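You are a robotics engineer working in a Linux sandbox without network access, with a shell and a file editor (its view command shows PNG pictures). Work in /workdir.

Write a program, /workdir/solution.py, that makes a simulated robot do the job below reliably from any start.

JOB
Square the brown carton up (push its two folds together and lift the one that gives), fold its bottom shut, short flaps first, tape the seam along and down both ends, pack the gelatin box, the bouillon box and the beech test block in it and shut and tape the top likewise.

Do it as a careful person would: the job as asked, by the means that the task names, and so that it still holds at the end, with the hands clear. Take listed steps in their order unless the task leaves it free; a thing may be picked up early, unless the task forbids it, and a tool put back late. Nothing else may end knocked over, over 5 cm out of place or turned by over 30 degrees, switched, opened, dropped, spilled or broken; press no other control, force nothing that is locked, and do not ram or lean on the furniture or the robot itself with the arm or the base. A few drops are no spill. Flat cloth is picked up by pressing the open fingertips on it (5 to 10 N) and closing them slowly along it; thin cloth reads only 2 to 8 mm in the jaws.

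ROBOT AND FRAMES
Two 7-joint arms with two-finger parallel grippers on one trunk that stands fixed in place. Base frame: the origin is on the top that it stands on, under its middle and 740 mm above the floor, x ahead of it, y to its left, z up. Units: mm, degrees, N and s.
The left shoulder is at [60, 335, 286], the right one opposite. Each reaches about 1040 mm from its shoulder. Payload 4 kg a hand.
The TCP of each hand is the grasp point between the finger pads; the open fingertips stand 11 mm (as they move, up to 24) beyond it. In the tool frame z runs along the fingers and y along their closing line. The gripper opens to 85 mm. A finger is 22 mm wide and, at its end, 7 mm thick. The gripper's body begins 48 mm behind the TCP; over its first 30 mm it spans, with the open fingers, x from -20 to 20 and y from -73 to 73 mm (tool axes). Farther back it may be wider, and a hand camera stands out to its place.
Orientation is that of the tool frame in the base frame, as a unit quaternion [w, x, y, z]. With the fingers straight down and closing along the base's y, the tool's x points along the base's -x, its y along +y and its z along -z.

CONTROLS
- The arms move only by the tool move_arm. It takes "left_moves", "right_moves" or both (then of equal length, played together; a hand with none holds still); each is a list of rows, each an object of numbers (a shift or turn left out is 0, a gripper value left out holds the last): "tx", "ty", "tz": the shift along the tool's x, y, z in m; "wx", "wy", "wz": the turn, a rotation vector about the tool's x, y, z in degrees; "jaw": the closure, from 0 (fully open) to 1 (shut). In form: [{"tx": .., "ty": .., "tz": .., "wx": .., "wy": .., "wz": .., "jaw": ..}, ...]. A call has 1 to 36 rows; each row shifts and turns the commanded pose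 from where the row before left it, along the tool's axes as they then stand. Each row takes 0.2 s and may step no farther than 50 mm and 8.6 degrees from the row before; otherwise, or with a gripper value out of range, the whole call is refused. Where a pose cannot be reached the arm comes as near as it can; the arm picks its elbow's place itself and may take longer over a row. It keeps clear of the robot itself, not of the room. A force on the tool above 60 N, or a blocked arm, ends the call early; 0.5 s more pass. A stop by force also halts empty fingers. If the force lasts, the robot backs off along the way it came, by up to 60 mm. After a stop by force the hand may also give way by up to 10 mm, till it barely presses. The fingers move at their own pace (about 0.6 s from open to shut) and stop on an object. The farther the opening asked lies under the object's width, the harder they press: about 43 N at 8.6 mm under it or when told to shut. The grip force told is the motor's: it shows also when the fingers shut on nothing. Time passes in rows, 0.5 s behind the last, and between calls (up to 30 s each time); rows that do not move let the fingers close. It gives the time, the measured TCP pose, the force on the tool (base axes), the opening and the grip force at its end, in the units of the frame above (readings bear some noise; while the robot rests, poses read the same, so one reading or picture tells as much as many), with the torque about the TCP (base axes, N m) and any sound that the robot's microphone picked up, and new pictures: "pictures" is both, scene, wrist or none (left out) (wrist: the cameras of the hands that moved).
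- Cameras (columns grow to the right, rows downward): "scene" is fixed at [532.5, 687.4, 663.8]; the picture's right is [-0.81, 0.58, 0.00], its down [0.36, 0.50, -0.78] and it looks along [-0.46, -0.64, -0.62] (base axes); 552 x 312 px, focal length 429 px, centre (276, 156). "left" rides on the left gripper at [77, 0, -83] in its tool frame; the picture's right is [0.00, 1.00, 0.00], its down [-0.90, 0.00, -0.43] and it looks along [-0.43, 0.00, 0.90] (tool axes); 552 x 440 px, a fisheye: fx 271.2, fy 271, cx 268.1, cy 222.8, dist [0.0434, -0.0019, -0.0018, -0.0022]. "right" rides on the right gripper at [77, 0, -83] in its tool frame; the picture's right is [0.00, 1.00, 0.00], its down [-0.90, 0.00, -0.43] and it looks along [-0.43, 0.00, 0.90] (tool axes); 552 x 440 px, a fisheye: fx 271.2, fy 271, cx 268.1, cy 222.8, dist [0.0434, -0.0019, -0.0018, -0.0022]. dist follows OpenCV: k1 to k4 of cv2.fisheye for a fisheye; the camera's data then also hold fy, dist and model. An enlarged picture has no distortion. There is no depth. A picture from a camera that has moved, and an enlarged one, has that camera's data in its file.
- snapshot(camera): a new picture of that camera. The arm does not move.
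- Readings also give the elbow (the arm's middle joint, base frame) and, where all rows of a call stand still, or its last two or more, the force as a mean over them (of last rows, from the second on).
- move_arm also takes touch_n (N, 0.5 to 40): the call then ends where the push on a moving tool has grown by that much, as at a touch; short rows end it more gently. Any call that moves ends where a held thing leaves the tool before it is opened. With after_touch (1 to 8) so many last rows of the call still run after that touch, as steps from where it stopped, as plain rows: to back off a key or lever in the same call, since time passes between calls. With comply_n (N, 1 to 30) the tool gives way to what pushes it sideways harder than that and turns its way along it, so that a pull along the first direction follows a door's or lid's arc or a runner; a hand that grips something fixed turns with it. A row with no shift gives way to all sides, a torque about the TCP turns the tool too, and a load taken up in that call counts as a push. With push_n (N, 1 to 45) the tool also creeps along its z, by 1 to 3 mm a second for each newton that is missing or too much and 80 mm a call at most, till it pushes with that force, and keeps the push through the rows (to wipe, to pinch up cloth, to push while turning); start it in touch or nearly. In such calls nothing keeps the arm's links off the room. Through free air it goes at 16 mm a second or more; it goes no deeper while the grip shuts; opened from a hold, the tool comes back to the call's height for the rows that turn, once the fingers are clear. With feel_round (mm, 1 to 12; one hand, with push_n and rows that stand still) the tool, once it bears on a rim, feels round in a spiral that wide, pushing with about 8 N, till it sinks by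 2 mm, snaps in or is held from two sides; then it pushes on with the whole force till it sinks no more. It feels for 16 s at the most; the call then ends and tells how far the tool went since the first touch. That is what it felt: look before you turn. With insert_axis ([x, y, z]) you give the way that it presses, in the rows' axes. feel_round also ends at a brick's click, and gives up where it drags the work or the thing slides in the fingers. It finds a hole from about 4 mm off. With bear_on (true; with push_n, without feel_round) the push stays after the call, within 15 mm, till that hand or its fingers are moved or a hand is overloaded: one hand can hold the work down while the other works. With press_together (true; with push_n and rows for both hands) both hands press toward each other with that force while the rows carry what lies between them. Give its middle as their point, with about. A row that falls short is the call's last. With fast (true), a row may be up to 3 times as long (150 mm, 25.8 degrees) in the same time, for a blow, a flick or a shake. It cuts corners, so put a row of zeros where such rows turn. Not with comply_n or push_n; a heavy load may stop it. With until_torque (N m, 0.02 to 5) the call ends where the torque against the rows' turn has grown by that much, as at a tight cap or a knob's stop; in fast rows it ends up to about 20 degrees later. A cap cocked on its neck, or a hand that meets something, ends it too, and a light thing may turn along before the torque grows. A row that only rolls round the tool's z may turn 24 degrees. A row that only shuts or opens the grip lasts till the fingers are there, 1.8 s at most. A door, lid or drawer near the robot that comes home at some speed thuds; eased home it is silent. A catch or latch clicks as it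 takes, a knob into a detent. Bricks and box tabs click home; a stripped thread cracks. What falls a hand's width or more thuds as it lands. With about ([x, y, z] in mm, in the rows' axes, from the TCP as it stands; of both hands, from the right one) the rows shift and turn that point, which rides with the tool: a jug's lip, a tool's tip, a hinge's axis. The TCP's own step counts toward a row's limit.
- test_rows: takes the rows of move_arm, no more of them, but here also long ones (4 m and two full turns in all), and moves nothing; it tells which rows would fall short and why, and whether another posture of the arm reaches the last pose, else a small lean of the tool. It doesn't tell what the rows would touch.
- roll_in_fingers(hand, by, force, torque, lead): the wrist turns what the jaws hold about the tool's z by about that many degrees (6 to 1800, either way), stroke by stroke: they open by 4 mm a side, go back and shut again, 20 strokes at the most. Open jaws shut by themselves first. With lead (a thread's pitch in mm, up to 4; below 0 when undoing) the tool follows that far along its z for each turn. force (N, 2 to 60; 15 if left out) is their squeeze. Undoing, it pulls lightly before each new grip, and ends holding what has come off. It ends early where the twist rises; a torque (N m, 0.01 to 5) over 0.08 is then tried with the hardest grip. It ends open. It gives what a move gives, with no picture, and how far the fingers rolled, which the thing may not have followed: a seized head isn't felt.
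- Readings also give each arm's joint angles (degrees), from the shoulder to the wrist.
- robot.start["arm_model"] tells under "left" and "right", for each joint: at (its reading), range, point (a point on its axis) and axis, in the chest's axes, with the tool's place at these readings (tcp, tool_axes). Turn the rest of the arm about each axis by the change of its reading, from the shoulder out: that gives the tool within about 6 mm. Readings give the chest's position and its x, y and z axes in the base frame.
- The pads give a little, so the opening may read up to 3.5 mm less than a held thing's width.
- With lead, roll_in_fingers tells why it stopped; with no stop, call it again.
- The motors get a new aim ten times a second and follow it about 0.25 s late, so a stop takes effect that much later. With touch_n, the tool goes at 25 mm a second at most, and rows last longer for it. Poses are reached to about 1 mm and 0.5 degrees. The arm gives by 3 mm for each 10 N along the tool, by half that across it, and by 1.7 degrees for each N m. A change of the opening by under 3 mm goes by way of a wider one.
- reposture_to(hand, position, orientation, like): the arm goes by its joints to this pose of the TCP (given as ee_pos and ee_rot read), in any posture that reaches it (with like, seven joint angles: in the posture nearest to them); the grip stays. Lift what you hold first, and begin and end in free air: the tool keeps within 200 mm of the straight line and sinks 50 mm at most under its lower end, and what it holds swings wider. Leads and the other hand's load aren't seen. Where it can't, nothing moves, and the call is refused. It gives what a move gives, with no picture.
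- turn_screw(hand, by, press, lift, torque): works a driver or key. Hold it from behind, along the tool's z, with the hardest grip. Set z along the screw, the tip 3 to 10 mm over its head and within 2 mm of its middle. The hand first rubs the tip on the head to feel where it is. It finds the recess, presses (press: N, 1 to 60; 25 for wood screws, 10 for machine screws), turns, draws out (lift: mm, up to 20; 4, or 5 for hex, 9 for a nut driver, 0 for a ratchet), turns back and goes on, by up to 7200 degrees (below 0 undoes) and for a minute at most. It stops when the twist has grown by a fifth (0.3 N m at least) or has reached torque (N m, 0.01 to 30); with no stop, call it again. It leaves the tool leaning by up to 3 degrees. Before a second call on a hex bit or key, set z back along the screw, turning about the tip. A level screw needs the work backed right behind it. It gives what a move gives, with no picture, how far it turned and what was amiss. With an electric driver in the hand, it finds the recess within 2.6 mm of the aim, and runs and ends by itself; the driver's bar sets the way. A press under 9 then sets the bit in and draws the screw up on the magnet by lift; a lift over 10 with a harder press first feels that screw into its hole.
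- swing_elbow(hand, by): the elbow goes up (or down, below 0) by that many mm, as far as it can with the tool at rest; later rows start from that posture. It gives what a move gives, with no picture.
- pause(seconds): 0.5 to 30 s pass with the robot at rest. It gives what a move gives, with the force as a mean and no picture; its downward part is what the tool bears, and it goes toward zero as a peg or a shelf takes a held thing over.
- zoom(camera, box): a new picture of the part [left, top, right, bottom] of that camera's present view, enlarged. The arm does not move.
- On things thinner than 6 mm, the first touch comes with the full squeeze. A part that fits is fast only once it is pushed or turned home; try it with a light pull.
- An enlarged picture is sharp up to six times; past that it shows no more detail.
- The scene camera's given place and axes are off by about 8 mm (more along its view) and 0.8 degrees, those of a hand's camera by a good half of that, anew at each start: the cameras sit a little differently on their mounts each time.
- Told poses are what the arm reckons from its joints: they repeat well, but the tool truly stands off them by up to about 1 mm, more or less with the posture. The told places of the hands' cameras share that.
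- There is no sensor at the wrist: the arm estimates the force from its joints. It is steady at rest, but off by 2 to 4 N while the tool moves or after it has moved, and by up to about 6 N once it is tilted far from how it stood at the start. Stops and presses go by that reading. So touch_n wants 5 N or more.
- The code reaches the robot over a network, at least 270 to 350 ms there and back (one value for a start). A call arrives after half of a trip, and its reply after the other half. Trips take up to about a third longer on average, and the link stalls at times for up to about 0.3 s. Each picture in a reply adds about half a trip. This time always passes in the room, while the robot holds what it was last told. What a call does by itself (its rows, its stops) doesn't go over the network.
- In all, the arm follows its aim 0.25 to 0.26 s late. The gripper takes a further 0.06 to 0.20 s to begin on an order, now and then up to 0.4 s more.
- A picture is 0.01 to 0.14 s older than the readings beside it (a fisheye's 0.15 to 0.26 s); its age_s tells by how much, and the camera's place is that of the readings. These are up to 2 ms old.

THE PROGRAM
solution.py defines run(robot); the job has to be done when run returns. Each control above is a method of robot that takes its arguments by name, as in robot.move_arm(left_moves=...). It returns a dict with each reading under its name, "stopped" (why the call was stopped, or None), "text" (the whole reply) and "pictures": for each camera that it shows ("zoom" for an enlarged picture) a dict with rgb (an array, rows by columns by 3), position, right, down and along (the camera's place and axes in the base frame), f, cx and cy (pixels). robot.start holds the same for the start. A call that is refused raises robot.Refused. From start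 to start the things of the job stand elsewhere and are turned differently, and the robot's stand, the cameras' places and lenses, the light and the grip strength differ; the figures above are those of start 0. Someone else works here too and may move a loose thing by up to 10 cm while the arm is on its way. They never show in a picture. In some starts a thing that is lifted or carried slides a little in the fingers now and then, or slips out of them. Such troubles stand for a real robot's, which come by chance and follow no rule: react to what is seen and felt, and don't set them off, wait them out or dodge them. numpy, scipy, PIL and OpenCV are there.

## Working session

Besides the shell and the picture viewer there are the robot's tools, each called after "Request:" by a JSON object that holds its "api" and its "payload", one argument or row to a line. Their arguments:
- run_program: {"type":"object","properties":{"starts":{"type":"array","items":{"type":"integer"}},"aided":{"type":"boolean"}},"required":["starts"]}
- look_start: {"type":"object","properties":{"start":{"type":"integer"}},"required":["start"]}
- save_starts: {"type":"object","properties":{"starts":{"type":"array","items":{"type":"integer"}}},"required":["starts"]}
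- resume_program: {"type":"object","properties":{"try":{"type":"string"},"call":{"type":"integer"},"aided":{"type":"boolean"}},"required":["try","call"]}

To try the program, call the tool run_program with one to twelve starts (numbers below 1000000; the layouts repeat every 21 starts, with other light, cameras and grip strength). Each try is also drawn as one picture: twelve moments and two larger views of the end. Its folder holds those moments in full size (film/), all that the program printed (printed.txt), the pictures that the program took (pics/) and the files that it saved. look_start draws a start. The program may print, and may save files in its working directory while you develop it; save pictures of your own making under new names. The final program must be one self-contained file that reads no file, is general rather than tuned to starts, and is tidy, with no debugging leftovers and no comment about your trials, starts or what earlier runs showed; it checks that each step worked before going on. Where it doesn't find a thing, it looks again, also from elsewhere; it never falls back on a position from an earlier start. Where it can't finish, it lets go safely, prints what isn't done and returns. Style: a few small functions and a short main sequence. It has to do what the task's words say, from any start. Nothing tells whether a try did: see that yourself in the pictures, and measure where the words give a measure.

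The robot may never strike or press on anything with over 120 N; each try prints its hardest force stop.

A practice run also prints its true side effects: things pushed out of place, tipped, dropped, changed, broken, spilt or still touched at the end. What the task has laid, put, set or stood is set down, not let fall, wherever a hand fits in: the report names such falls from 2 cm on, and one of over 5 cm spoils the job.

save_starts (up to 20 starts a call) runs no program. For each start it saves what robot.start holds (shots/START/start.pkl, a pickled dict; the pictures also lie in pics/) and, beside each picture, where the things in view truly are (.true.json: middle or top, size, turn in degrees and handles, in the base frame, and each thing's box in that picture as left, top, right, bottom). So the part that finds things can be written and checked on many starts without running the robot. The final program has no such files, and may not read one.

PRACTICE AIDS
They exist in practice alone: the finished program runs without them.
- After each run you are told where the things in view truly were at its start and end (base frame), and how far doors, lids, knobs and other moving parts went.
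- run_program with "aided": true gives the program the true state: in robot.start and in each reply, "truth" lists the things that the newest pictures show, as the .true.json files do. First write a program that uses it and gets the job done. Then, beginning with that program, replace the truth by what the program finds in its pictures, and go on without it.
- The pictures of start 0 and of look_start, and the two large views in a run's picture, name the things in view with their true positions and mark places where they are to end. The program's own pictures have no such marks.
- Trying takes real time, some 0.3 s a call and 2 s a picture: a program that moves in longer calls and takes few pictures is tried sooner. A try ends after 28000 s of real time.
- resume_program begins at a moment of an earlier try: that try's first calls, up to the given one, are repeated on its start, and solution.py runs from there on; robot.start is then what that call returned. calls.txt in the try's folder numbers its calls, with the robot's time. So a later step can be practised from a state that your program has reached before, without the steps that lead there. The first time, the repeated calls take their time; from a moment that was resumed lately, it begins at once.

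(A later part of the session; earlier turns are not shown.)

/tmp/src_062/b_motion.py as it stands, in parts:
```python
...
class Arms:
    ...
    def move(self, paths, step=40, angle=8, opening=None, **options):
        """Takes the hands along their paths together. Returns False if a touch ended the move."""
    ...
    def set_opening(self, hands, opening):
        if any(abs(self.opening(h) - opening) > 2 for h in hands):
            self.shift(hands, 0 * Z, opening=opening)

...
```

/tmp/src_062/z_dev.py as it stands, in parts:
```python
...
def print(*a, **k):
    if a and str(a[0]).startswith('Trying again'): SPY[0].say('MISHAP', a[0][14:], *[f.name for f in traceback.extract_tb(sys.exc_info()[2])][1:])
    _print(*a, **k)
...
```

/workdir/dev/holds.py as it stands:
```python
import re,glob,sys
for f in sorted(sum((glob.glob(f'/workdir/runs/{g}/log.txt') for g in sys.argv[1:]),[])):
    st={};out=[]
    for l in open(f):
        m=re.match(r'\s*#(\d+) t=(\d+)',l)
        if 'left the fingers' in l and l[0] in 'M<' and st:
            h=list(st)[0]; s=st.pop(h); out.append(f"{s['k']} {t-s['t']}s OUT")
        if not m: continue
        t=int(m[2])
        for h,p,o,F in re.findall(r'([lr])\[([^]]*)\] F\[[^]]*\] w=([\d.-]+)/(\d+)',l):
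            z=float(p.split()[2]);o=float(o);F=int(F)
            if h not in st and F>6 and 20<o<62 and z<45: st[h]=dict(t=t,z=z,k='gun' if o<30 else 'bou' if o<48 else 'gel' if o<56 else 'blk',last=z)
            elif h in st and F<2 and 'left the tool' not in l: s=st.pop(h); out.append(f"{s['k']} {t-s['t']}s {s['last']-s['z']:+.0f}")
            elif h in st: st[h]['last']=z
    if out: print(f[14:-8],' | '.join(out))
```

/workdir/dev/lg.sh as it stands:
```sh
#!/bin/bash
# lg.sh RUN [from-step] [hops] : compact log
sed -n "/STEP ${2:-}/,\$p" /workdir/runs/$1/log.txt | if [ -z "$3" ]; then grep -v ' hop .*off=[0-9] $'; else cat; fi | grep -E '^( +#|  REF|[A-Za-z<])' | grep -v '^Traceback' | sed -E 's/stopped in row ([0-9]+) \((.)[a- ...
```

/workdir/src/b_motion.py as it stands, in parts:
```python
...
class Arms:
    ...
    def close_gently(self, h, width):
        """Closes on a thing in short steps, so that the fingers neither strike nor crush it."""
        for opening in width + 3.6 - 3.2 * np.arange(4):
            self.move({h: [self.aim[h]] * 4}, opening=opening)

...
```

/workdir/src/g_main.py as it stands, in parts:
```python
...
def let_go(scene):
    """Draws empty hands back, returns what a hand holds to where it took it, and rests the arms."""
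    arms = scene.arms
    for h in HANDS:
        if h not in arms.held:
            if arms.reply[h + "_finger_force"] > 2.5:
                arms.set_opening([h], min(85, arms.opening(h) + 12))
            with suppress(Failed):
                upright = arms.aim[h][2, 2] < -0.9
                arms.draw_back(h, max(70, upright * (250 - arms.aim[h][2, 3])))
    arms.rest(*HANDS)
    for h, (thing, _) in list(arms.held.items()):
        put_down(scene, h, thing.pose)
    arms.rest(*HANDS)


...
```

Request:
{"api": "run_program", "payload": {
  "starts": [69,63,77,62,64,86,66,67,70,68,71,72]
}}

```text
start 69: the program ran to its end; ended at 277 s after 125 calls; force stops 0; side effects: loan bouillon broken; picture: runs/063_start69/film.png
truly, at the start (base frame, mm): brown carton middle [142.0, 80.0, 2.0], turned 90.0 degrees; gelatin box middle [50.0, -135.0, 15.0], turned -3.0 degrees; brown carton inside top [187.0, 80.0, 79.0], turned 90.0 degrees; bouillon box middle [192.0, -244.0, 16.0], turned -69.0 degrees; beech test block middle [163.0, -70.0, 18.0], turned -13.0 degrees; brown carton back bottom flap middle [231.0, 230.0, 11.0], turned to 0.0 degrees (shut 90.0, open 0.0); brown carton front bottom flap middle [231.0, 80.0, 2.0], turned to 0.0 degrees (shut 90.0, open 0.0); brown carton left bottom flap middle [227.0, 45.0, 8.0], turned to 0.0 degrees (shut 90.0, open 0.0); brown carton back wall middle [142.0, 230.0, 11.0], turned to 178.0 degrees (shut 90.0, open 0.0); brown carton left wall middle [142.0, 45.0, 8.0], turned to 2.0 degrees (shut 90.0, open 0.0)
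truly, at the end (base frame, mm): brown carton middle [142.0, 80.0, 2.0], turned 90.0 degrees; gelatin box middle [50.0, -135.0, 15.0], turned -2.0 degrees; brown carton inside top [187.0, 80.0, 79.0], turned 90.0 degrees; bouillon box middle [193.0, -245.0, 16.0], turned -69.0 degrees; beech test block middle [163.0, -70.0, 18.0], turned -13.0 degrees; brown carton left bottom flap middle [227.0, 45.0, 8.0], turned to 0.0 degrees (shut 90.0, open 0.0); brown carton left wall middle [142.0, 45.0, 8.0], turned to 2.0 degrees (shut 90.0, open 0.0); brown carton left top flap middle [57.0, 45.0, 8.0], turned to 0.0 degrees (shut 90.0, open 0.0); brown carton front bottom flap middle [231.0, 80.0, 2.0], turned to 0.0 degrees (shut 90.0, open 0.0); brown carton front top flap middle [53.0, 80.0, 2.0], turned to 0.0 degrees (shut 90.0, open 0.0)
truly, parts that move: brown carton back bottom flap turns from 90 (shut) to 0 (open) degrees: 0 at the start, 0 to 0 on the way, 0 at the end; brown carton front bottom flap turns from 90 (shut) to 0 (open) degrees: 0 at the start, 0 to 0 on the way, 0 at the end; brown carton left bottom flap turns from 90 (shut) to 0 (open) degrees: 0 at the start, 0 to 0 on the way, 0 at the end; brown carton back wall turns from 90 (shut) to 0 (open) degrees: 178 at the start, 178 to 178 on the way, 178 at the end; brown carton left wall turns from 90 (shut) to 0 (open) degrees: 2 at the start, 2 to 2 on the way, 2 at the end; brown carton back top flap turns from 90 (shut) to 0 (open) degrees: 0 at the start, 0 to 0 on the way, 0 at the end; brown carton front top flap turns from 90 (shut) to 0 (open) degrees: 0 at the start, 0 to 0 on the way, 0 at the end; brown carton left top flap turns from 90 (shut) to 0 (open) degrees: 0 at the start, 0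 to 0 on the way, 0 at the end

start 63: the program ran to its end; ended at 832 s after 467 calls; force stops 0; side effects: loan gelatin broken; picture: runs/063_start63/film.png
truly, at the start (base frame, mm): brown carton middle [142.0, 80.0, 2.0], turned 90.0 degrees; gelatin box middle [57.0, -193.0, 15.0], turned -5.0 degrees; brown carton inside top [187.0, 80.0, 79.0], turned 90.0 degrees; bouillon box middle [163.0, -244.0, 16.0], turned 6.0 degrees; beech test block middle [262.0, -197.0, 18.0], turned 138.0 degrees; brown carton back bottom flap middle [231.0, 230.0, 11.0], turned to 0.0 degrees (shut 90.0, open 0.0); brown carton front bottom flap middle [231.0, 80.0, 2.0], turned to 0.0 degrees (shut 90.0, open 0.0); brown carton left bottom flap middle [227.0, 45.0, 8.0], turned to 0.0 degrees (shut 90.0, open 0.0); brown carton back wall middle [142.0, 230.0, 11.0], turned to 178.0 degrees (shut 90.0, open 0.0); brown carton left wall middle [142.0, 45.0, 8.0], turned to 2.0 degrees (shut 90.0, open 0.0)
truly, at the end (base frame, mm): brown carton middle [142.0, 80.0, 2.0], turned 90.0 degrees; gelatin box middle [57.0, -194.0, 15.0], turned -6.0 degrees; brown carton inside top [187.0, 80.0, 79.0], turned 90.0 degrees; bouillon box middle [160.0, -246.0, 16.0], turned 6.0 degrees; beech test block middle [262.0, -197.0, 18.0], turned 138.0 degrees; brown carton left wall middle [142.0, 45.0, 8.0], turned to 2.0 degrees (shut 90.0, open 0.0); brown carton left bottom flap middle [227.0, 45.0, 8.0], turned to 0.0 degrees (shut 90.0, open 0.0); brown carton left top flap middle [57.0, 45.0, 8.0], turned to 0.0 degrees (shut 90.0, open 0.0); brown carton front bottom flap middle [231.0, 80.0, 2.0], turned to 0.0 degrees (shut 90.0, open 0.0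); brown carton front top flap middle [53.0, 80.0, 2.0], turned to 0.0 degrees (shut 90.0, open 0.0)
truly, parts that move: brown carton back bottom flap turns from 90 (shut) to 0 (open) degrees: 0 at the start, 0 to 0 on the way, 0 at the end; brown carton front bottom flap turns from 90 (shut) to 0 (open) degrees: 0 at the start, 0 to 0 on the way, 0 at the end; brown carton left bottom flap turns from 90 (shut) to 0 (open) degrees: 0 at the start, 0 to 0 on the way, 0 at the end; brown carton back wall turns from 90 (shut) to 0 (open) degrees: 178 at the start, 178 to 178 on the way, 178 at the end; brown carton left wall turns from 90 (shut) to 0 (open) degrees: 2 at the start, 2 to 2 on the way, 2 at the end; brown carton back top flap turns from 90 (shut) to 0 (open) degrees: 0 at the start, 0 to 0 on the way, 0 at the end; brown carton front top flap turns from 90 (shut) to 0 (open) degrees: 0 at the start, 0 to 0 on the way, 0 at the end; brown carton left top flap turns from 90 (shut) to 0 (open) degrees: 0 at the start, 0 to 0 on the way, 0 at the end

start 77: the program ran to its end; ended at 821 s after 481 calls; force stops 0; side effects: none; picture: runs/063_start77/film.png
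truly, at the start (base frame, mm): brown carton middle [194.0, -36.0, 2.0], turned -97.0 degrees; gelatin box middle [201.0, 306.0, 15.0], turned 56.0 degrees; brown carton inside top [150.0, -30.0, 79.0], turned -97.0 degrees; bouillon box middle [180.0, 178.0, 16.0], turned 1.0 degrees; beech test block middle [13.0, 238.0, 18.0], turned -160.0 degrees; carton leaflet middle [484.0, 4.0, 133.0], turned -98.0 degrees; brown carton left top flap middle [283.0, -11.0, 8.0], turned to 0.0 degrees (shut 90.0, open 0.0); brown carton front top flap middle [283.0, -47.0, 2.0], turned to 0.0 degrees (shut 90.0, open 0.0); brown carton left wall middle [199.0, -1.0, 8.0], turned to 2.0 degrees (shut 90.0, open 0.0); brown carton back top flap middle [264.0, -195.0, 11.0], turned to 0.0 degrees (shut 90.0, open 0.0); brown carton left bottom flap middle [115.0, 10.0, 8.0], turned to 0.0 degrees (shut 90.0, open 0.0); brown carton back wall middle [176.0, -184.0, 11.0], turned to 178.0 degrees (shut 90.0, open 0.0); brown carton front bottom flap middle [106.0, -24.0, 2.0], turned to 0.0 degrees (shut 90.0, open 0.0); blue drive gear middle [198.0, 765.0, 12.0], turned -70.0 degrees; brown carton back bottom flap middle [87.0, -173.0, 11.0], turned to 0.0 degrees (shut 90.0, open 0.0)
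truly, at the end (base frame, mm): brown carton middle [194.0, -36.0, 2.0], turned -97.0 degrees; gelatin box middle [203.0, 309.0, 15.0], turned 57.0 degrees; brown carton inside top [150.0, -30.0, 79.0], turned -97.0 degrees; bouillon box middle [182.0, 178.0, 16.0], turned 0.0 degrees; beech test block middle [13.0, 238.0, 18.0], turned -160.0 degrees; brown carton left wall middle [199.0, -1.0, 8.0], turned to 2.0 degrees (shut 90.0, open 0.0); brown carton left bottom flap middle [115.0, 10.0, 8.0], turned to 0.0 degrees (shut 90.0, open 0.0); brown carton left top flap middle [283.0, -11.0, 8.0], turned to 0.0 degrees (shut 90.0, open 0.0); brown carton front bottom flap middle [106.0, -24.0, 2.0], turned to 0.0 degrees (shut 90.0, open 0.0); brown carton front top flap middle [283.0, -47.0, 2.0], turned to 0.0 degrees (shut 90.0, open 0.0); carton leaflet middle [484.0, 4.0, 133.0], turned -98.0 degrees; brown carton back wall middle [176.0, -184.0, 11.0], turned to 178.0 degrees (shut 90.0, open 0.0); brown carton back bottom flap middle [87.0, -173.0, 11.0], turned to 0.0 degrees (shut 90.0, open 0.0); brown carton back top flap middle [264.0, -195.0, 11.0], turned to 0.0 degrees (shut 90.0, open 0.0)
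truly, parts that move: brown carton left top flap turns from 90 (shut) to 0 (open) degrees: 0 at the start, 0 to 0 on the way, 0 at the end; brown carton front top flap turns from 90 (shut) to 0 (open) degrees: 0 at the start, 0 to 0 on the way, 0 at the end; brown carton left wall turns from 90 (shut) to 0 (open) degrees: 2 at the start, 2 to 2 on the way, 2 at the end; brown carton back top flap turns from 90 (shut) to 0 (open) degrees: 0 at the start, 0 to 0 on the way, 0 at the end; brown carton left bottom flap turns from 90 (shut) to 0 (open) degrees: 0 at the start, 0 to 0 on the way, 0 at the end; brown carton back wall turns from 90 (shut) to 0 (open) degrees: 178 at the start, 178 to 178 on the way, 178 at the end; brown carton front bottom flap turns from 90 (shut) to 0 (open) degrees: 0 at the start, 0 to 0 on the way, 0 at the end; brown carton back bottom flap turns from 90 (shut) to 0 (open) degrees: 0 at the start, 0 to 0 on the way, 0 at the end

start 62: the program ran to its end; ended at 435 s after 231 calls; force stops 0; side effects: loan bouillon is still touched; picture: runs/063_start62/film.png
truly, at the start (base frame, mm): brown carton middle [44.0, 157.0, 2.0], turned 135.0 degrees; gelatin box middle [122.0, -173.0, 15.0], turned 144.0 degrees; brown carton inside top [75.0, 189.0, 79.0], turned 135.0 degrees; bouillon box middle [279.0, -61.0, 16.0], turned 139.0 degrees; beech test block middle [135.0, -57.0, 18.0], turned 40.0 degrees; brown carton left bottom flap middle [129.0, 192.0, 8.0], turned to 0.0 degrees (shut 90.0, open 0.0); brown carton left wall middle [69.0, 132.0, 8.0], turned to 2.0 degrees (shut 90.0, open 0.0); brown carton front bottom flap middle [107.0, 220.0, 2.0], turned to 0.0 degrees (shut 90.0, open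 0.0)
truly, at the end (base frame, mm): brown carton middle [44.0, 157.0, 2.0], turned 135.0 degrees; gelatin box middle [122.0, -175.0, 15.0], turned 145.0 degrees; brown carton inside top [75.0, 189.0, 79.0], turned 135.0 degrees; bouillon box middle [354.0, -32.0, 16.0], turned 144.0 degrees; beech test block middle [135.0, -57.0, 18.0], turned 40.0 degrees; brown carton left wall middle [69.0, 132.0, 8.0], turned to 2.0 degrees (shut 90.0, open 0.0); brown carton left bottom flap middle [129.0, 192.0, 8.0], turned to 0.0 degrees (shut 90.0, open 0.0); brown carton left top flap middle [9.0, 72.0, 8.0], turned to 0.0 degrees (shut 90.0, open 0.0); brown carton front bottom flap middle [107.0, 220.0, 2.0], turned to 0.0 degrees (shut 90.0, open 0.0)
truly, parts that move: brown carton left bottom flap turns from 90 (shut) to 0 (open) degrees: 0 at the start, 0 to 0 on the way, 0 at the end; brown carton left wall turns from 90 (shut) to 0 (open) degrees: 2 at the start, 2 to 2 on the way, 2 at the end; brown carton front bottom flap turns from 90 (shut) to 0 (open) degrees: 0 at the start, 0 to 0 on the way, 0 at the end; brown carton left top flap turns from 90 (shut) to 0 (open) degrees: 0 at the start, 0 to 0 on the way, 0 at the end; brown carton back bottom flap turns from 90 (shut) to 0 (open) degrees: 0 at the start, 0 to 0 on the way, 0 at the end; brown carton back top flap turns from 90 (shut) to 0 (open) degrees: 0 at the start, 0 to 0 on the way, 0 at the end; brown carton front top flap turns from 90 (shut) to 0 (open) degrees: 0 at the start, 0 to 0 on the way, 0 at the end
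EXP FAILED

start 64: the program ran to its end; ended at 221 s after 84 calls; force stops 0; side effects: loan gelatin broken; picture: runs/063_start64/film.png
truly, at the start (base frame, mm): brown carton middle [142.0, 80.0, 2.0], turned 90.0 degrees; gelatin box middle [6.0, -207.0, 15.0], turned 13.0 degrees; brown carton inside top [187.0, 80.0, 79.0], turned 90.0 degrees; bouillon box middle [242.0, -248.0, 16.0], turned -101.0 degrees; beech test block middle [165.0, -89.0, 18.0], turned -133.0 degrees; brown carton front bottom flap middle [231.0, 80.0, 2.0], turned to 0.0 degrees (shut 90.0, open 0.0); brown carton back bottom flap middle [231.0, 230.0, 11.0], turned to 0.0 degrees (shut 90.0, open 0.0); brown carton left bottom flap middle [227.0, 45.0, 8.0], turned to 0.0 degrees (shut 90.0, open 0.0); brown carton back wall middle [142.0, 230.0, 11.0], turned to 178.0 degrees (shut 90.0, open 0.0); brown carton left wall middle [142.0, 45.0, 8.0], turned to 2.0 degrees (shut 90.0, open 0.0)
truly, at the end (base frame, mm): gelatin box middle [6.0, -208.0, 15.0], turned 13.0 degrees; brown carton inside top [187.0, 80.0, 79.0], turned 90.0 degrees; bouillon box middle [242.0, -249.0, 16.0], turned -102.0 degrees; beech test block middle [165.0, -89.0, 18.0], turned -133.0 degrees; brown carton left bottom flap middle [227.0, 45.0, 8.0], turned to 0.0 degrees (shut 90.0, open 0.0); brown carton left wall middle [142.0, 45.0, 8.0], turned to 2.0 degrees (shut 90.0, open 0.0); brown carton front bottom flap middle [231.0, 80.0, 2.0], turned to 0.0 degrees (shut 90.0, open 0.0); brown carton left top flap middle [57.0, 45.0, 8.0], turned to 0.0 degrees (shut 90.0, open 0.0); brown carton front top flap middle [53.0, 80.0, 2.0], turned to 0.0 degrees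 (shut 90.0, open 0.0)
truly, parts that move: brown carton front bottom flap turns from 90 (shut) to 0 (open) degrees: 0 at the start, 0 to 0 on the way, 0 at the end; brown carton back bottom flap turns from 90 (shut) to 0 (open) degrees: 0 at the start, 0 to 0 on the way, 0 at the end; brown carton left bottom flap turns from 90 (shut) to 0 (open) degrees: 0 at the start, 0 to 0 on the way, 0 at the end; brown carton back wall turns from 90 (shut) to 0 (open) degrees: 178 at the start, 178 to 178 on the way, 178 at the end; brown carton left wall turns from 90 (shut) to 0 (open) degrees: 2 at the start, 2 to 2 on the way, 2 at the end; brown carton back top flap turns from 90 (shut) to 0 (open) degrees: 0 at the start, 0 to 0 on the way, 0 at the end; brown carton front top flap turns from 90 (shut) to 0 (open) degrees: 0 at the start, 0 to 0 on the way, 0 at the end; brown carton left top flap turns from 90 (shut) to 0 (open) degrees: 0 at the start, 0 to 0 on the way, 0 at the end

start 86: the program ran to its end; ended at 782 s after 448 calls; force stops 0; side effects: none; picture: runs/063_start86/film.png
truly, at the start (base frame, mm): brown carton middle [164.0, -35.0, 2.0], turned -85.0 degrees; gelatin box middle [317.0, 240.0, 15.0], turned 72.0 degrees; brown carton inside top [120.0, -39.0, 79.0], turned -85.0 degrees; bouillon box middle [62.0, 139.0, 16.0], turned 95.0 degrees; beech test block middle [119.0, 230.0, 18.0], turned 38.0 degrees; carton leaflet middle [514.0, -5.0, 133.0], turned -89.0 degrees; brown carton left top flap middle [246.0, 8.0, 8.0], turned to 0.0 degrees (shut 90.0, open 0.0); brown carton front top flap middle [253.0, -27.0, 2.0], turned to 0.0 degrees (shut 90.0, open 0.0); brown carton back top flap middle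 [266.0, -176.0, 11.0], turned to 0.0 degrees (shut 90.0, open 0.0); brown carton left wall middle [161.0, 0.0, 8.0], turned to 2.0 degrees (shut 90.0, open 0.0); brown carton back wall middle [178.0, -184.0, 11.0], turned to 178.0 degrees (shut 90.0, open 0.0); brown carton left bottom flap middle [76.0, -8.0, 8.0], turned to 0.0 degrees (shut 90.0, open 0.0); brown carton front bottom flap middle [76.0, -43.0, 2.0], turned to 0.0 degrees (shut 90.0, open 0.0); brown carton back bottom flap middle [89.0, -192.0, 11.0], turned to 0.0 degrees (shut 90.0, open 0.0)
truly, at the end (base frame, mm): brown carton middle [164.0, -35.0, 2.0], turned -85.0 degrees; gelatin box middle [315.0, 238.0, 15.0], turned 73.0 degrees; brown carton inside top [120.0, -39.0, 79.0], turned -85.0 degrees; bouillon box middle [60.0, 139.0, 16.0], turned 94.0 degrees; beech test block middle [119.0, 230.0, 18.0], turned 38.0 degrees; brown carton left bottom flap middle [76.0, -8.0, 8.0], turned to 0.0 degrees (shut 90.0, open 0.0); brown carton left wall middle [161.0, 0.0, 8.0], turned to 2.0 degrees (shut 90.0, open 0.0); brown carton front bottom flap middle [76.0, -43.0, 2.0], turned to 0.0 degrees (shut 90.0, open 0.0); brown carton left top flap middle [246.0, 8.0, 8.0], turned to 0.0 degrees (shut 90.0, open 0.0); brown carton front top flap middle [253.0, -27.0, 2.0], turned to 0.0 degrees (shut 90.0, open 0.0); brown carton back bottom flap middle [89.0, -192.0, 11.0], turned to 0.0 degrees (shut 90.0, open 0.0); brown carton back wall middle [178.0, -184.0, 11.0], turned to 178.0 degrees (shut 90.0, open 0.0); brown carton back top flap middle [266.0, -176.0, 11.0], turned to 0.0 degrees (shut 90.0, open 0.0)
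truly, parts that move: brown carton left top flap turns from 90 (shut) to 0 (open) degrees: 0 at the start, 0 to 0 on the way, 0 at the end; brown carton front top flap turns from 90 (shut) to 0 (open) degrees: 0 at the start, 0 to 0 on the way, 0 at the end; brown carton back top flap turns from 90 (shut) to 0 (open) degrees: 0 at the start, 0 to 0 on the way, 0 at the end; brown carton left wall turns from 90 (shut) to 0 (open) degrees: 2 at the start, 2 to 2 on the way, 2 at the end; brown carton back wall turns from 90 (shut) to 0 (open) degrees: 178 at the start, 178 to 178 on the way, 178 at the end; brown carton left bottom flap turns from 90 (shut) to 0 (open) degrees: 0 at the start, 0 to 0 on the way, 0 at the end; brown carton front bottom flap turns from 90 (shut) to 0 (open) degrees: 0 at the start, 0 to 0 on the way, 0 at the end; brown carton back bottom flap turns from 90 (shut) to 0 (open) degrees: 0 at the start, 0 to 0 on the way, 0 at the end

start 66: the program ran to its end; ended at 792 s after 437 calls; force stops 0; side effects: none; picture: runs/063_start66/film.png
truly, at the start (base frame, mm): brown carton middle [44.0, 157.0, 2.0], turned 135.0 degrees; gelatin box middle [281.0, -80.0, 15.0], turned -57.0 degrees; brown carton inside top [75.0, 189.0, 79.0], turned 135.0 degrees; bouillon box middle [110.0, -178.0, 16.0], turned 50.0 degrees; beech test block middle [321.0, 47.0, 18.0], turned -176.0 degrees; brown carton left bottom flap middle [129.0, 192.0, 8.0], turned to 0.0 degrees (shut 90.0, open 0.0); brown carton left wall middle [69.0, 132.0, 8.0], turned to 2.0 degrees (shut 90.0, open 0.0); brown carton front bottom flap middle [107.0, 220.0, 2.0], turned to 0.0 degrees (shut 90.0, open 0.0)
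truly, at the end (base frame, mm): brown carton middle [44.0, 157.0, 2.0], turned 135.0 degrees; gelatin box middle [278.0, -80.0, 15.0], turned -57.0 degrees; brown carton inside top [75.0, 189.0, 79.0], turned 135.0 degrees; bouillon box middle [110.0, -182.0, 16.0], turned 49.0 degrees; beech test block middle [321.0, 47.0, 18.0], turned -176.0 degrees; brown carton left top flap middle [9.0, 72.0, 8.0], turned to 0.0 degrees (shut 90.0, open 0.0); brown carton front top flap middle [-19.0, 94.0, 2.0], turned to 0.0 degrees (shut 90.0, open 0.0); brown carton left wall middle [69.0, 132.0, 8.0], turned to 2.0 degrees (shut 90.0, open 0.0); brown carton left bottom flap middle [129.0, 192.0, 8.0], turned to 0.0 degrees (shut 90.0, open 0.0); brown carton front bottom flap middle [107.0, 220.0, 2.0], turned to 0.0 degrees (shut 90.0, open 0.0); carton leaflet middle [-298.0, -51.0, 133.0], turned 135.0 degrees
truly, parts that move: brown carton left bottom flap turns from 90 (shut) to 0 (open) degrees: 0 at the start, 0 to 0 on the way, 0 at the end; brown carton left wall turns from 90 (shut) to 0 (open) degrees: 2 at the start, 2 to 2 on the way, 2 at the end; brown carton front bottom flap turns from 90 (shut) to 0 (open) degrees: 0 at the start, 0 to 0 on the way, 0 at the end; brown carton left top flap turns from 90 (shut) to 0 (open) degrees: 0 at the start, 0 to 0 on the way, 0 at the end; brown carton back bottom flap turns from 90 (shut) to 0 (open) degrees: 0 at the start, 0 to 0 on the way, 0 at the end; brown carton front top flap turns from 90 (shut) to 0 (open) degrees: 0 at the start, 0 to 0 on the way, 0 at the end; brown carton back top flap turns from 90 (shut) to 0 (open) degrees: 0 at the start, 0 to 0 on the way, 0 at the end

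start 67: the program ran to its end; ended at 804 s after 459 calls; force stops 0; side effects: none; picture: runs/063_start67/film.png
truly, at the start (base frame, mm): brown carton middle [44.0, 157.0, 2.0], turned 135.0 degrees; gelatin box middle [106.0, -141.0, 15.0], turned -169.0 degrees; brown carton inside top [75.0, 189.0, 79.0], turned 135.0 degrees; bouillon box middle [255.0, -91.0, 16.0], turned 54.0 degrees; beech test block middle [347.0, 49.0, 18.0], turned -17.0 degrees
truly, at the end (base frame, mm): brown carton middle [44.0, 157.0, 2.0], turned 135.0 degrees; gelatin box middle [105.0, -142.0, 15.0], turned -169.0 degrees; brown carton inside top [75.0, 189.0, 79.0], turned 135.0 degrees; bouillon box middle [257.0, -89.0, 16.0], turned 54.0 degrees; beech test block middle [347.0, 49.0, 18.0], turned -17.0 degrees; brown carton left wall middle [69.0, 132.0, 8.0], turned to 2.0 degrees (shut 90.0, open 0.0); brown carton left top flap middle [9.0, 72.0, 8.0], turned to 0.0 degrees (shut 90.0, open 0.0); brown carton left bottom flap middle [129.0, 192.0, 8.0], turned to 0.0 degrees (shut 90.0, open 0.0); brown carton front top flap middle [-19.0, 94.0, 2.0], turned to 0.0 degrees (shut 90.0, open 0.0); brown carton front bottom flap middle [107.0, 220.0, 2.0], turned to 0.0 degrees (shut 90.0, open 0.0)
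truly, parts that move: brown carton left bottom flap turns from 90 (shut) to 0 (open) degrees: 0 at the start, 0 to 0 on the way, 0 at the end; brown carton front bottom flap turns from 90 (shut) to 0 (open) degrees: 0 at the start, 0 to 0 on the way, 0 at the end; brown carton left wall turns from 90 (shut) to 0 (open) degrees: 2 at the start, 2 to 2 on the way, 2 at the end; brown carton left top flap turns from 90 (shut) to 0 (open) degrees: 0 at the start, 0 to 0 on the way, 0 at the end; brown carton back bottom flap turns from 90 (shut) to 0 (open) degrees: 0 at the start, 0 to 0 on the way, 0 at the end; brown carton back top flap turns from 90 (shut) to 0 (open) degrees: 0 at the start, 0 to 0 on the way, 0 at the end; brown carton front top flap turns from 90 (shut) to 0 (open) degrees: 0 at the start, 0 to 0 on the way, 0 at the end; brown carton back wall turns from 90 (shut) to 0 (open) degrees: 178 at the start, 178 to 178 on the way, 178 at the end

start 70: the program ran to its end; ended at 765 s after 440 calls; force stops 0; side effects: none; picture: runs/063_start70/film.png
truly, at the start (base frame, mm): brown carton middle [44.0, 157.0, 2.0], turned 135.0 degrees; gelatin box middle [79.0, -136.0, 15.0], turned -146.0 degrees; brown carton inside top [75.0, 189.0, 79.0], turned 135.0 degrees; bouillon box middle [190.0, 42.0, 16.0], turned -66.0 degrees; beech test block middle [326.0, 57.0, 18.0], turned 140.0 degrees; brown carton left bottom flap middle [129.0, 192.0, 8.0], turned to 0.0 degrees (shut 90.0, open 0.0); brown carton left wall middle [69.0, 132.0, 8.0], turned to 2.0 degrees (shut 90.0, open 0.0); brown carton front bottom flap middle [107.0, 220.0, 2.0], turned to 0.0 degrees (shut 90.0, open 0.0)
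truly, at the end (base frame, mm): brown carton middle [44.0, 157.0, 2.0], turned 135.0 degrees; gelatin box middle [75.0, -136.0, 15.0], turned -147.0 degrees; brown carton inside top [75.0, 189.0, 79.0], turned 135.0 degrees; bouillon box middle [187.0, 42.0, 16.0], turned -68.0 degrees; beech test block middle [326.0, 57.0, 18.0], turned 140.0 degrees; brown carton left wall middle [69.0, 132.0, 8.0], turned to 2.0 degrees (shut 90.0, open 0.0); brown carton left bottom flap middle [129.0, 192.0, 8.0], turned to 0.0 degrees (shut 90.0, open 0.0); brown carton left top flap middle [9.0, 72.0, 8.0], turned to 0.0 degrees (shut 90.0, open 0.0); brown carton front bottom flap middle [107.0, 220.0, 2.0], turned to 0.0 degrees (shut 90.0, open 0.0); brown carton front top flap middle [-19.0, 94.0, 2.0], turned to 0.0 degrees (shut 90.0, open 0.0); brown carton back wall middle [-62.0, 263.0, 11.0], turned to 178.0 degrees (shut 90.0, open 0.0); brown carton back bottom flap middle [1.0, 326.0, 11.0], turned to 0.0 degrees (shut 90.0, open 0.0); brown carton back top flap middle [-125.0, 200.0, 11.0], turned to 0.0 degrees (shut 90.0, open 0.0); blue drive gear middle [542.0, -469.0, 12.0], turned 155.0 degrees
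truly, parts that move: brown carton left bottom flap turns from 90 (shut) to 0 (open) degrees: 0 at the start, 0 to 0 on the way, 0 at the end; brown carton left wall turns from 90 (shut) to 0 (open) degrees: 2 at the start, 2 to 2 on the way, 2 at the end; brown carton front bottom flap turns from 90 (shut) to 0 (open) degrees: 0 at the start, 0 to 0 on the way, 0 at the end; brown carton left top flap turns from 90 (shut) to 0 (open) degrees: 0 at the start, 0 to 0 on the way, 0 at the end; brown carton back bottom flap turns from 90 (shut) to 0 (open) degrees: 0 at the start, 0 to 0 on the way, 0 at the end; brown carton front top flap turns from 90 (shut) to 0 (open) degrees: 0 at the start, 0 to 0 on the way, 0 at the end; brown carton back top flap turns from 90 (shut) to 0 (open) degrees: 0 at the start, 0 to 0 on the way, 0 at the end; brown carton back wall turns from 90 (shut) to 0 (open) degrees: 178 at the start, 178 to 178 on the way, 178 at the end

start 68: the program ran to its end; ended at 768 s after 430 calls; force stops 0; side effects: none; picture: runs/063_start68/film.png
truly, at the start (base frame, mm): brown carton middle [44.0, 157.0, 2.0], turned 135.0 degrees; gelatin box middle [94.0, -118.0, 15.0], turned -138.0 degrees; brown carton inside top [75.0, 189.0, 79.0], turned 135.0 degrees; bouillon box middle [330.0, -13.0, 16.0], turned 152.0 degrees; beech test block middle [222.0, 10.0, 18.0], turned -60.0 degrees; brown carton left bottom flap middle [129.0, 192.0, 8.0], turned to 0.0 degrees (shut 90.0, open 0.0)
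truly, at the end (base frame, mm): brown carton middle [44.0, 157.0, 2.0], turned 135.0 degrees; gelatin box middle [92.0, -123.0, 15.0], turned -137.0 degrees; brown carton inside top [75.0, 189.0, 79.0], turned 135.0 degrees; bouillon box middle [333.0, -13.0, 16.0], turned 152.0 degrees; beech test block middle [222.0, 10.0, 18.0], turned -60.0 degrees; brown carton left bottom flap middle [129.0, 192.0, 8.0], turned to 0.0 degrees (shut 90.0, open 0.0); brown carton left wall middle [69.0, 132.0, 8.0], turned to 2.0 degrees (shut 90.0, open 0.0); brown carton front bottom flap middle [107.0, 220.0, 2.0], turned to 0.0 degrees (shut 90.0, open 0.0); brown carton left top flap middle [9.0, 72.0, 8.0], turned to 0.0 degrees (shut 90.0, open 0.0); brown carton front top flap middle [-19.0, 94.0, 2.0], turned to 0.0 degrees (shut 90.0, open 0.0)
truly, parts that move: brown carton left bottom flap turns from 90 (shut) to 0 (open) degrees: 0 at the start, 0 to 0 on the way, 0 at the end; brown carton front bottom flap turns from 90 (shut) to 0 (open) degrees: 0 at the start, 0 to 0 on the way, 0 at the end; brown carton left wall turns from 90 (shut) to 0 (open) degrees: 2 at the start, 2 to 2 on the way, 2 at the end; brown carton left top flap turns from 90 (shut) to 0 (open) degrees: 0 at the start, 0 to 0 on the way, 0 at the end; brown carton back bottom flap turns from 90 (shut) to 0 (open) degrees: 0 at the start, 0 to 0 on the way, 0 at the end; brown carton front top flap turns from 90 (shut) to 0 (open) degrees: 0 at the start, 0 to 0 on the way, 0 at the end; brown carton back top flap turns from 90 (shut) to 0 (open) degrees: 0 at the start, 0 to 0 on the way, 0 at the end; brown carton back wall turns from 90 (shut) to 0 (open) degrees: 178 at the start, 178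 to 178 on the way, 178 at the end

start 71: the program ran to its end; ended at 769 s after 419 calls; force stops 0; side effects: none; picture: runs/063_start71/film.png
truly, at the start (base frame, mm): brown carton middle [44.0, 157.0, 2.0], turned 135.0 degrees; gelatin box middle [130.0, -167.0, 15.0], turned 44.0 degrees; brown carton inside top [75.0, 189.0, 79.0], turned 135.0 degrees; bouillon box middle [168.0, 11.0, 16.0], turned -40.0 degrees; beech test block middle [233.0, -69.0, 18.0], turned 69.0 degrees; brown carton left bottom flap middle [129.0, 192.0, 8.0], turned to 0.0 degrees (shut 90.0, open 0.0); brown carton left wall middle [69.0, 132.0, 8.0], turned to 2.0 degrees (shut 90.0, open 0.0); brown carton front bottom flap middle [107.0, 220.0, 2.0], turned to 0.0 degrees (shut 90.0, open 0.0)
truly, at the end (base frame, mm): brown carton middle [44.0, 157.0, 2.0], turned 135.0 degrees; gelatin box middle [130.0, -169.0, 15.0], turned 43.0 degrees; brown carton inside top [75.0, 189.0, 79.0], turned 135.0 degrees; bouillon box middle [172.0, 7.0, 16.0], turned -41.0 degrees; beech test block middle [233.0, -69.0, 18.0], turned 69.0 degrees; brown carton left wall middle [69.0, 132.0, 8.0], turned to 2.0 degrees (shut 90.0, open 0.0); brown carton left top flap middle [9.0, 72.0, 8.0], turned to 0.0 degrees (shut 90.0, open 0.0); brown carton left bottom flap middle [129.0, 192.0, 8.0], turned to 0.0 degrees (shut 90.0, open 0.0); brown carton front top flap middle [-19.0, 94.0, 2.0], turned to 0.0 degrees (shut 90.0, open 0.0); brown carton front bottom flap middle [107.0, 220.0, 2.0], turned to 0.0 degrees (shut 90.0, open 0.0); brown carton back wall middle [-62.0, 263.0, 11.0], turned to 178.0 degrees (shut 90.0, open 0.0); brown carton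 back top flap middle [-125.0, 200.0, 11.0], turned to 0.0 degrees (shut 90.0, open 0.0); brown carton back bottom flap middle [1.0, 326.0, 11.0], turned to 0.0 degrees (shut 90.0, open 0.0); blue drive gear middle [543.0, -469.0, 12.0], turned 155.0 degrees
truly, parts that move: brown carton left bottom flap turns from 90 (shut) to 0 (open) degrees: 0 at the start, 0 to 0 on the way, 0 at the end; brown carton left wall turns from 90 (shut) to 0 (open) degrees: 2 at the start, 2 to 2 on the way, 2 at the end; brown carton front bottom flap turns from 90 (shut) to 0 (open) degrees: 0 at the start, 0 to 0 on the way, 0 at the end; brown carton left top flap turns from 90 (shut) to 0 (open) degrees: 0 at the start, 0 to 0 on the way, 0 at the end; brown carton back bottom flap turns from 90 (shut) to 0 (open) degrees: 0 at the start, 0 to 0 on the way, 0 at the end; brown carton front top flap turns from 90 (shut) to 0 (open) degrees: 0 at the start, 0 to 0 on the way, 0 at the end; brown carton back top flap turns from 90 (shut) to 0 (open) degrees: 0 at the start, 0 to 0 on the way, 0 at the end; brown carton back wall turns from 90 (shut) to 0 (open) degrees: 178 at the start, 178 to 178 on the way, 178 at the end

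start 72: the program ran to its end; ended at 370 s after 138 calls; force stops 0; side effects: loan gelatin broken; loan bouillon broken; picture: runs/063_start72/film.png
truly, at the start (base frame, mm): brown carton middle [161.0, 107.0, 2.0], turned 100.0 degrees; gelatin box middle [69.0, -103.0, 15.0], turned -72.0 degrees; brown carton inside top [205.0, 115.0, 79.0], turned 100.0 degrees; bouillon box middle [207.0, -64.0, 16.0], turned 19.0 degrees; beech test block middle [209.0, -168.0, 18.0], turned 39.0 degrees; brown carton back bottom flap middle [224.0, 270.0, 11.0], turned to 0.0 degrees (shut 90.0, open 0.0); brown carton front bottom flap middle [249.0, 122.0, 2.0], turned to 0.0 degrees (shut 90.0, open 0.0); brown carton left bottom flap middle [251.0, 87.0, 8.0], turned to 0.0 degrees (shut 90.0, open 0.0); brown carton back wall middle [136.0, 255.0, 11.0], turned to 178.0 degrees (shut 90.0, open 0.0); brown carton left wall middle [167.0, 73.0, 8.0], turned to 2.0 degrees (shut 90.0, open 0.0)
truly, at the end (base frame, mm): brown carton middle [161.0, 107.0, 2.0], turned 100.0 degrees; gelatin box middle [69.0, -103.0, 15.0], turned -72.0 degrees; brown carton inside top [205.0, 115.0, 79.0], turned 100.0 degrees; bouillon box middle [206.0, -65.0, 16.0], turned 20.0 degrees; beech test block middle [209.0, -168.0, 18.0], turned 39.0 degrees; brown carton left wall middle [167.0, 73.0, 8.0], turned to 2.0 degrees (shut 90.0, open 0.0); brown carton left bottom flap middle [251.0, 87.0, 8.0], turned to 0.0 degrees (shut 90.0, open 0.0); brown carton left top flap middle [84.0, 58.0, 8.0], turned to 0.0 degrees (shut 90.0, open 0.0); brown carton front bottom flap middle [249.0, 122.0, 2.0], turned to 0.0 degrees (shut 90.0, open 0.0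); brown carton front top flap middle [74.0, 92.0, 2.0], turned to 0.0 degrees (shut 90.0, open 0.0); brown carton back wall middle [136.0, 255.0, 11.0], turned to 178.0 degrees (shut 90.0, open 0.0); brown carton back bottom flap middle [224.0, 270.0, 11.0], turned to 0.0 degrees (shut 90.0, open 0.0); brown carton back top flap middle [49.0, 240.0, 11.0], turned to 0.0 degrees (shut 90.0, open 0.0); red tape gun middle [133.0, 468.0, 29.0], turned 174.0 degrees
truly, parts that move: brown carton back bottom flap turns from 90 (shut) to 0 (open) degrees: 0 at the start, 0 to 0 on the way, 0 at the end; brown carton front bottom flap turns from 90 (shut) to 0 (open) degrees: 0 at the start, 0 to 0 on the way, 0 at the end; brown carton left bottom flap turns from 90 (shut) to 0 (open) degrees: 0 at the start, 0 to 0 on the way, 0 at the end; brown carton back wall turns from 90 (shut) to 0 (open) degrees: 178 at the start, 178 to 178 on the way, 178 at the end; brown carton left wall turns from 90 (shut) to 0 (open) degrees: 2 at the start, 2 to 2 on the way, 2 at the end; brown carton left top flap turns from 90 (shut) to 0 (open) degrees: 0 at the start, 0 to 0 on the way, 0 at the end; brown carton front top flap turns from 90 (shut) to 0 (open) degrees: 0 at the start, 0 to 0 on the way, 0 at the end; brown carton back top flap turns from 90 (shut) to 0 (open) degrees: 0 at the start, 0 to 0 on the way, 0 at the end
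```

```bash
cd /workdir && python3 - <<'E'
import glob,re,numpy as np
out=[]
for f in glob.glob('runs/063*/log.txt'):
    L=[l.split() for l in open(f) if l.startswith('CLOSE')]
    for it in ('gel','bou'):
        R=[l for l in L if l[2]==it]
        if not R: continue
        fin=np.array([[float(x) for x in re.match(r'(.*)/(\d+)',l[-1]).groups()] for l in R])
        odd=[l for l in R if '!' in ''.join(l)]
        out.append(f"{R[0][1]} {f[14:16]} {it} n={len(R)} first {fin[:3].mean(0).round(1)} last {fin[-1]} stops {len(odd)} "+' ; '.join(' '.join(l[-3:]) for l in odd[:1]+odd[1:][-1:])+('' if odd else ' '.join(R[-1][-3:])))
print(*sorted(out),sep='\n')
E
```

```text
A 63 bou n=36 first [-3.6 12.7] last [-4. 10.] stops 3 0.5/0(1.8) -2.0/1(2.3)! -4.0/10(1.8) ; 0.5/0(1.6) 2.4/1(2.1)! -4.0/9(1.8)
A 63 gel n=36 first [-4.2  9. ] last [-5.3  3. ] stops 3 0.0/0(1.6) -2.5/2(2.4)! -4.4/8(2.3) ; 0.3/0(1.6) -1.9/0(1.6) -5.3/3(2.5)!
A 69 bou n=13 first [-4.8  7.7] last [-5.2  1. ] stops 2 0.4/0(1.6) -0.8/0(2.0)! -4.8/8(1.6) ; 1.2/0(1.7) -2.8/1(1.6) -5.6/3(2.4)!
A 69 gel n=2 first [-4.1  9.5] last [-4.9  6. ] stops 1 0.3/0(1.6) -0.4/0(1.9)! -4.9/6(1.6)
A 77 bou n=37 first [-2.4 11.3] last [-2.3 11. ] stops 0 1.3/0(1.6) -1.1/5(1.6) -2.3/11(1.8)
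A 77 gel n=37 first [-2.6 10.3] last [-2.4 10. ] stops 1 0.7/0(1.6) -1.2/3(2.0)! -2.4/9(1.8)
B 62 gel n=33 first [-3.1 13. ] last [-3.2 13. ] stops 1 2.1/0(2.5)! -1.2/6(1.6) -2.5/14(1.9)
B 64 bou n=3 first [-3.9 17. ] last [-5.4 10. ] stops 1 -0.6/1(1.7) -3.1/2(2.5)! -5.4/10(2.4)
B 64 gel n=5 first [-5.9  7. ] last [-4.7  0. ] stops 2 -0.2/1(1.6) -2.5/0(2.0)! -6.0/7(1.9) ; -0.9/0(1.6) -3.4/1(1.7) -4.7/0(2.3)!
B 86 bou n=35 first [-2.5 14. ] last [-2.5 13. ] stops 0 -0.1/0(1.6) -1.5/6(1.8) -2.5/13(1.9)
B 86 gel n=34 first [-2.7 11.7] last [-2.7 12. ] stops 0 0.1/1(1.6) -2.0/5(1.9) -2.7/12(1.8)
G 66 bou n=40 first [-2.5 10. ] last [-2.5 11. ] stops 0 4.3/0(1.8) 0.2/0(2.0) -2.5/11(1.9)
G 66 gel n=41 first [-2.3  9.3] last [-2.3 11. ] stops 0 4.8/0(1.8) 0.4/1(1.9) -2.3/11(1.9)
G 67 bou n=42 first [-1.8  9.7] last [-1.9 10. ] stops 0 4.7/0(1.8) 0.4/1(1.9) -1.9/10(1.8)
G 67 gel n=43 first [-2.5  8.3] last [-2.5  8. ] stops 0 4.1/0(1.9) -0.2/0(1.8) -2.5/8(1.9)
G 70 bou n=41 first [-1.8  9. ] last [-1.9  9. ] stops 0 4.5/0(1.8) 0.0/1(1.8) -1.9/9(1.8)
G 70 gel n=40 first [-2.2  7.3] last [-2.3  8. ] stops 0 4.5/0(1.9) 0.3/0(1.8) -2.3/8(1.8)
H 68 bou n=41 first [-2.8 13.3] last [-2.8 12. ] stops 5 5.3/0(1.9) -0.5/1(2.0)! -2.8/13(2.0) ; 4.8/0(1.8) -0.8/2(2.1)! -2.5/13(2.2)
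H 68 gel n=38 first [-2.7 11. ] last [-2.4 11. ] stops 6 5.2/0(1.8) -0.9/2(2.0)! -2.7/10(1.9) ; 5.7/0(1.8) -0.4/1(2.2)! -2.7/12(1.8)
H 71 bou n=39 first [-2.9 12.3] last [-3.2 12. ] stops 0 5.1/0(1.9) -1.2/1(1.9) -3.2/12(2.5)
H 71 gel n=38 first [-2.7 12.7] last [-2.9 12. ] stops 0 5.6/0(1.9) -0.7/2(2.0) -2.9/12(2.4)
R 72 bou n=9 first [-2.2 14. ] last [-4.8  3. ] stops 0 9 2.4/0(1.4) -4.8/3(5.4)
R 72 gel n=17 first [-3.6  6.3] last [-6.5 31. ] stops 0 17 1.9/0(1.5) -6.5/31(5.5)
```

```bash
cd /workdir && python3 - <<'E'
import sys; sys.path.insert(0,'dev'); from ed import *
sub('''        """Closes on a thing in short steps, so that the fingers neither strike nor crush it."""
        for opening in width + 3.6 - 3.2 * np.arange(4):
            self.move({h: [self.aim[h]] * 4}, opening=opening)''','''        """Closes on a thing without crushing it: near, touching, then firm. Shorter steps would make the fingers open and snap."""
        for gap in (5, -0.3, -6):
            self.move({h: [self.aim[h]] * 4}, opening=width + gap)''')
sub('''            if arms.reply[h + "_finger_force"] > 2.5:
                arms.set_opening([h], min(85, arms.opening(h) + 12))
''','''            arms.set_opening([h], min(85, arms.opening(h) + 14))
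''')
E
dev/lg.sh 062_start63 0 1 | grep -B4 -A1 -m1 MISHAP | cut -c1-130;  dev/lg.sh 062_start63 0 | sed -n '/MISHAP/,$p' | grep -m2 'see gel\|PACKED'; dev/lg.sh 062_start70 0 1 | grep -B3 -m1 MISHAP | cut -c1-130;  dev/lg.sh 062_start70 0 | sed -n '/MISHAP/,$p' | grep -m3 'see tape'; python3 dev/holds.py '0[56]*' | tail -32 | cut -c1-170
```

```text
 #312 t=930 l[13.6 -163.7 45.6] F[-2 -5 15] w=55.7/4
 #313 t=931 l[13.3 -163.9 46.7] F[-1 -6 16] w=53.2/5
 #314 t=933 l[13.4 -163.8 47.6] F[-2 -5 17] w=49.6/5
 #315 t=935 l[16. -159.1 146.2] F[0 -2 -1] w=48.4/0
MISHAP the gelatin box left the fingers. pack pick_up shift move check_hold
 #316 t=938 l[15.4 -159.6 246.1] F[-2 -4 -1] w=48.4/0
see gelatin box [326, 328, 330, 332, 338, 340, 342, 344] q=[0.87, 0.0] at [34. -213.5] -44.7 [85. 54. 30.]
see gelatin box [326, 328, 330, 332, 338, 340, 342, 344] q=[0.87, 0.0] at [34. -213.5] -44.7 [85. 54. 30.]
 #469 t=1380 r[291. -83.9 133.] F[3 -1 7] w=37.6/4
 #470 t=1383 r[295.8 -88.1 128.9] F[1 1 9] w=36.1/1
 #472 t=1393 hop l[-126 293 68] q=[69 -82 -90 128 -45 71 -73] off=0 stopped (left hand): the held thing left the tool
MISHAP the tape gun left the fingers. tape_seam draw_tape reach travel <genexpr> glide hop reposture check_hold
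see tape gun [481, 483, 485, 487, 490, 492, 494, 496] q=[0.95, -0.05] at [-192. 350.3] -86.5 [0. 0.]
see tape gun [500] q=[0.99, 0.0] at [-190. 346.3] -89.0 [0. 0.]
see tape gun [562] q=[0.96, -0.01] at [-244.5 508.7] -124.0 [0. 0.]
059_start50 gel 17s -0 | bou 28s -0 | blk 21s +0 | gun 133s -0 | gel 26s +7 | bou 26s +7 | blk 28s +7 | gun 107s +341
059_start56 gel 17s -1 | bou 20s -0 | gun 139s +2 | gun 144s -0 | gel 27s +7 | bou 8s +110 | bou 24s +14 | blk 33s +0 | blk 34s +0 | blk 31s +0
060_start42 gun 18s +56
060_start43 gun 14s -4 | gun 34s +110 | gun 2s +0
060_start44 gun 13s +17
060_start45 gun 14s -4 | gun 33s +110 | gun 2s +0
060_start48 gun 14s -5 | gun 34s +111 | gun 1s +0
060_start50 gun 14s -5 | gun 30s +110
060_start56 gun 3s +0 | gun 4s +0
061_start20 gel 19s -0 | bou 23s -0 | blk 18s -0 | gun 136s -0 | gel 20s +7 | bou 26s +7 | blk 31s +4 | gun 130s -1
061_start21 gel 14s -0 | bou 18s -0 | blk 22s -1 | gun 126s -1 | gel 27s +7 | bou 20s +7 | blk 22s +7 | gun 114s -1
061_start41 gel 14s -0 | bou 15s OUT | blk 21s -0 | gun 139s -0 | gel 30s +7 | bou 26s +7 | blk 4s +0 | blk 58s +2 | blk 59s +0 | blk 58s +0
061_start52 gel 13s +0 | bou 20s +0 | blk 15s +0 | gun 133s -0 | gel 41s +7 | bou 25s +7 | blk 30s +4 | gun 133s -0
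061_start53 bou 19s +0 | blk 23s +0 | gun 117s +1 | gel 28s +1 | gel 26s +8 | bou 26s +7 | blk 31s +4 | gun 120s +1
061_start54 gel 23s -0 | bou 18s +0 | blk 25s +1 | gun 145s -0 | gel 31s +0 | gel 24s +7 | bou 26s +7 | blk 30s +5 | gun 139s -0
061_start55 gel 25s -0 | bou 20s +2 | blk 15s +0 | gun 26s OUT
061_start57 gel 23s +0 | bou 25s +0 | blk 17s +0 | gun 115s -1 | gel 24s +7 | bou 33s +7 | blk 24s +4 | gun 112s -0
061_start59 gel 15s -0 | bou 23s +0 | blk 25s +0 | gun 135s +0
061_start60 gel 23s -0 | bou 25s +0 | blk 19s +0 | gun 136s -0 | gel 26s -0 | gel 22s +6 | bou 26s +7 | blk 29s +3 | gun 137s -1
061_start65 gel 25s +0 | bou 23s +0 | blk 14s -0 | gun 3s +0 | gun 4s +0 | gun 4s +0 | gun 4s +0
062_start62 gel 12s +0 | bou 23s -0 | blk 21s -0 | gun 134s +1 | gel 23s +0 | gel 34s +7 | bou 25s +7 | blk 15s +0 | blk 30s +7 | gun 124s +3
062_start63 gel 14s +0 | bou 17s +0 | blk 25s +0 | gun 115s +1 | gel 20s -0 | gel 28s +7 | bou 22s +7 | blk 24s +10 | gun 115s -0
062_start64 bou 25s -0 | blk 34s +0 | gun 119s -1 | gel 29s +7 | bou 28s +7 | blk 31s +4 | gun 114s -1
062_start66 gel 27s -0 | bou 31s -0 | blk 19s +0 | gun 139s -0 | gel 21s +7 | bou 31s +0 | bou 27s +8 | blk 30s +4 | gun 129s -1
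062_start67 gel 15s -0 | bou 22s -0 | blk 22s -0 | gun 138s +21 | gel 23s -0 | gel 37s +8 | bou 25s +11 | blk 30s +4 | gun 128s +2
062_start68 gel 17s -0 | bou 21s +0 | blk 22s -0 | gun 135s -0 | gel 23s -0 | gel 35s +7 | bou 25s +7 | blk 29s +4 | gun 127s -1
062_start69 gel 22s -0 | bou 22s -0 | blk 22s -0 | gun 119s +0 | gel 24s +7
062_start70 gel 18s -0 | bou 26s +11 | blk 21s -0 | gun 136s +1 | gel 28s +14 | bou 25s +12 | blk 30s +4 | gun 27s OUT | gun 129s +2
062_start71 gel 13s +0 | bou 29s +0 | blk 23s +0 | gun 138s +0 | gel 43s +8 | bou 26s +7 | blk 31s +4 | gun 137s -0
062_start72 gel 18s +0 | bou 25s -0 | blk 22s +0 | gun 117s -0 | gel 25s +8 | bou 27s +7 | blk 29s +7 | gun 113s -0
062_start77 gel 16s +0 | bou 23s +0 | gun 132s -0 | gel 27s +7 | bou 23s +7 | blk 25s +0 | blk 30s +7 | gun 130s -0
062_start86 gel 25s +3 | bou 22s +0 | blk 14s -0 | gun 153s +4 | gel 27s +7 | bou 25s +7 | blk 27s +7 | gun 168s +1
```

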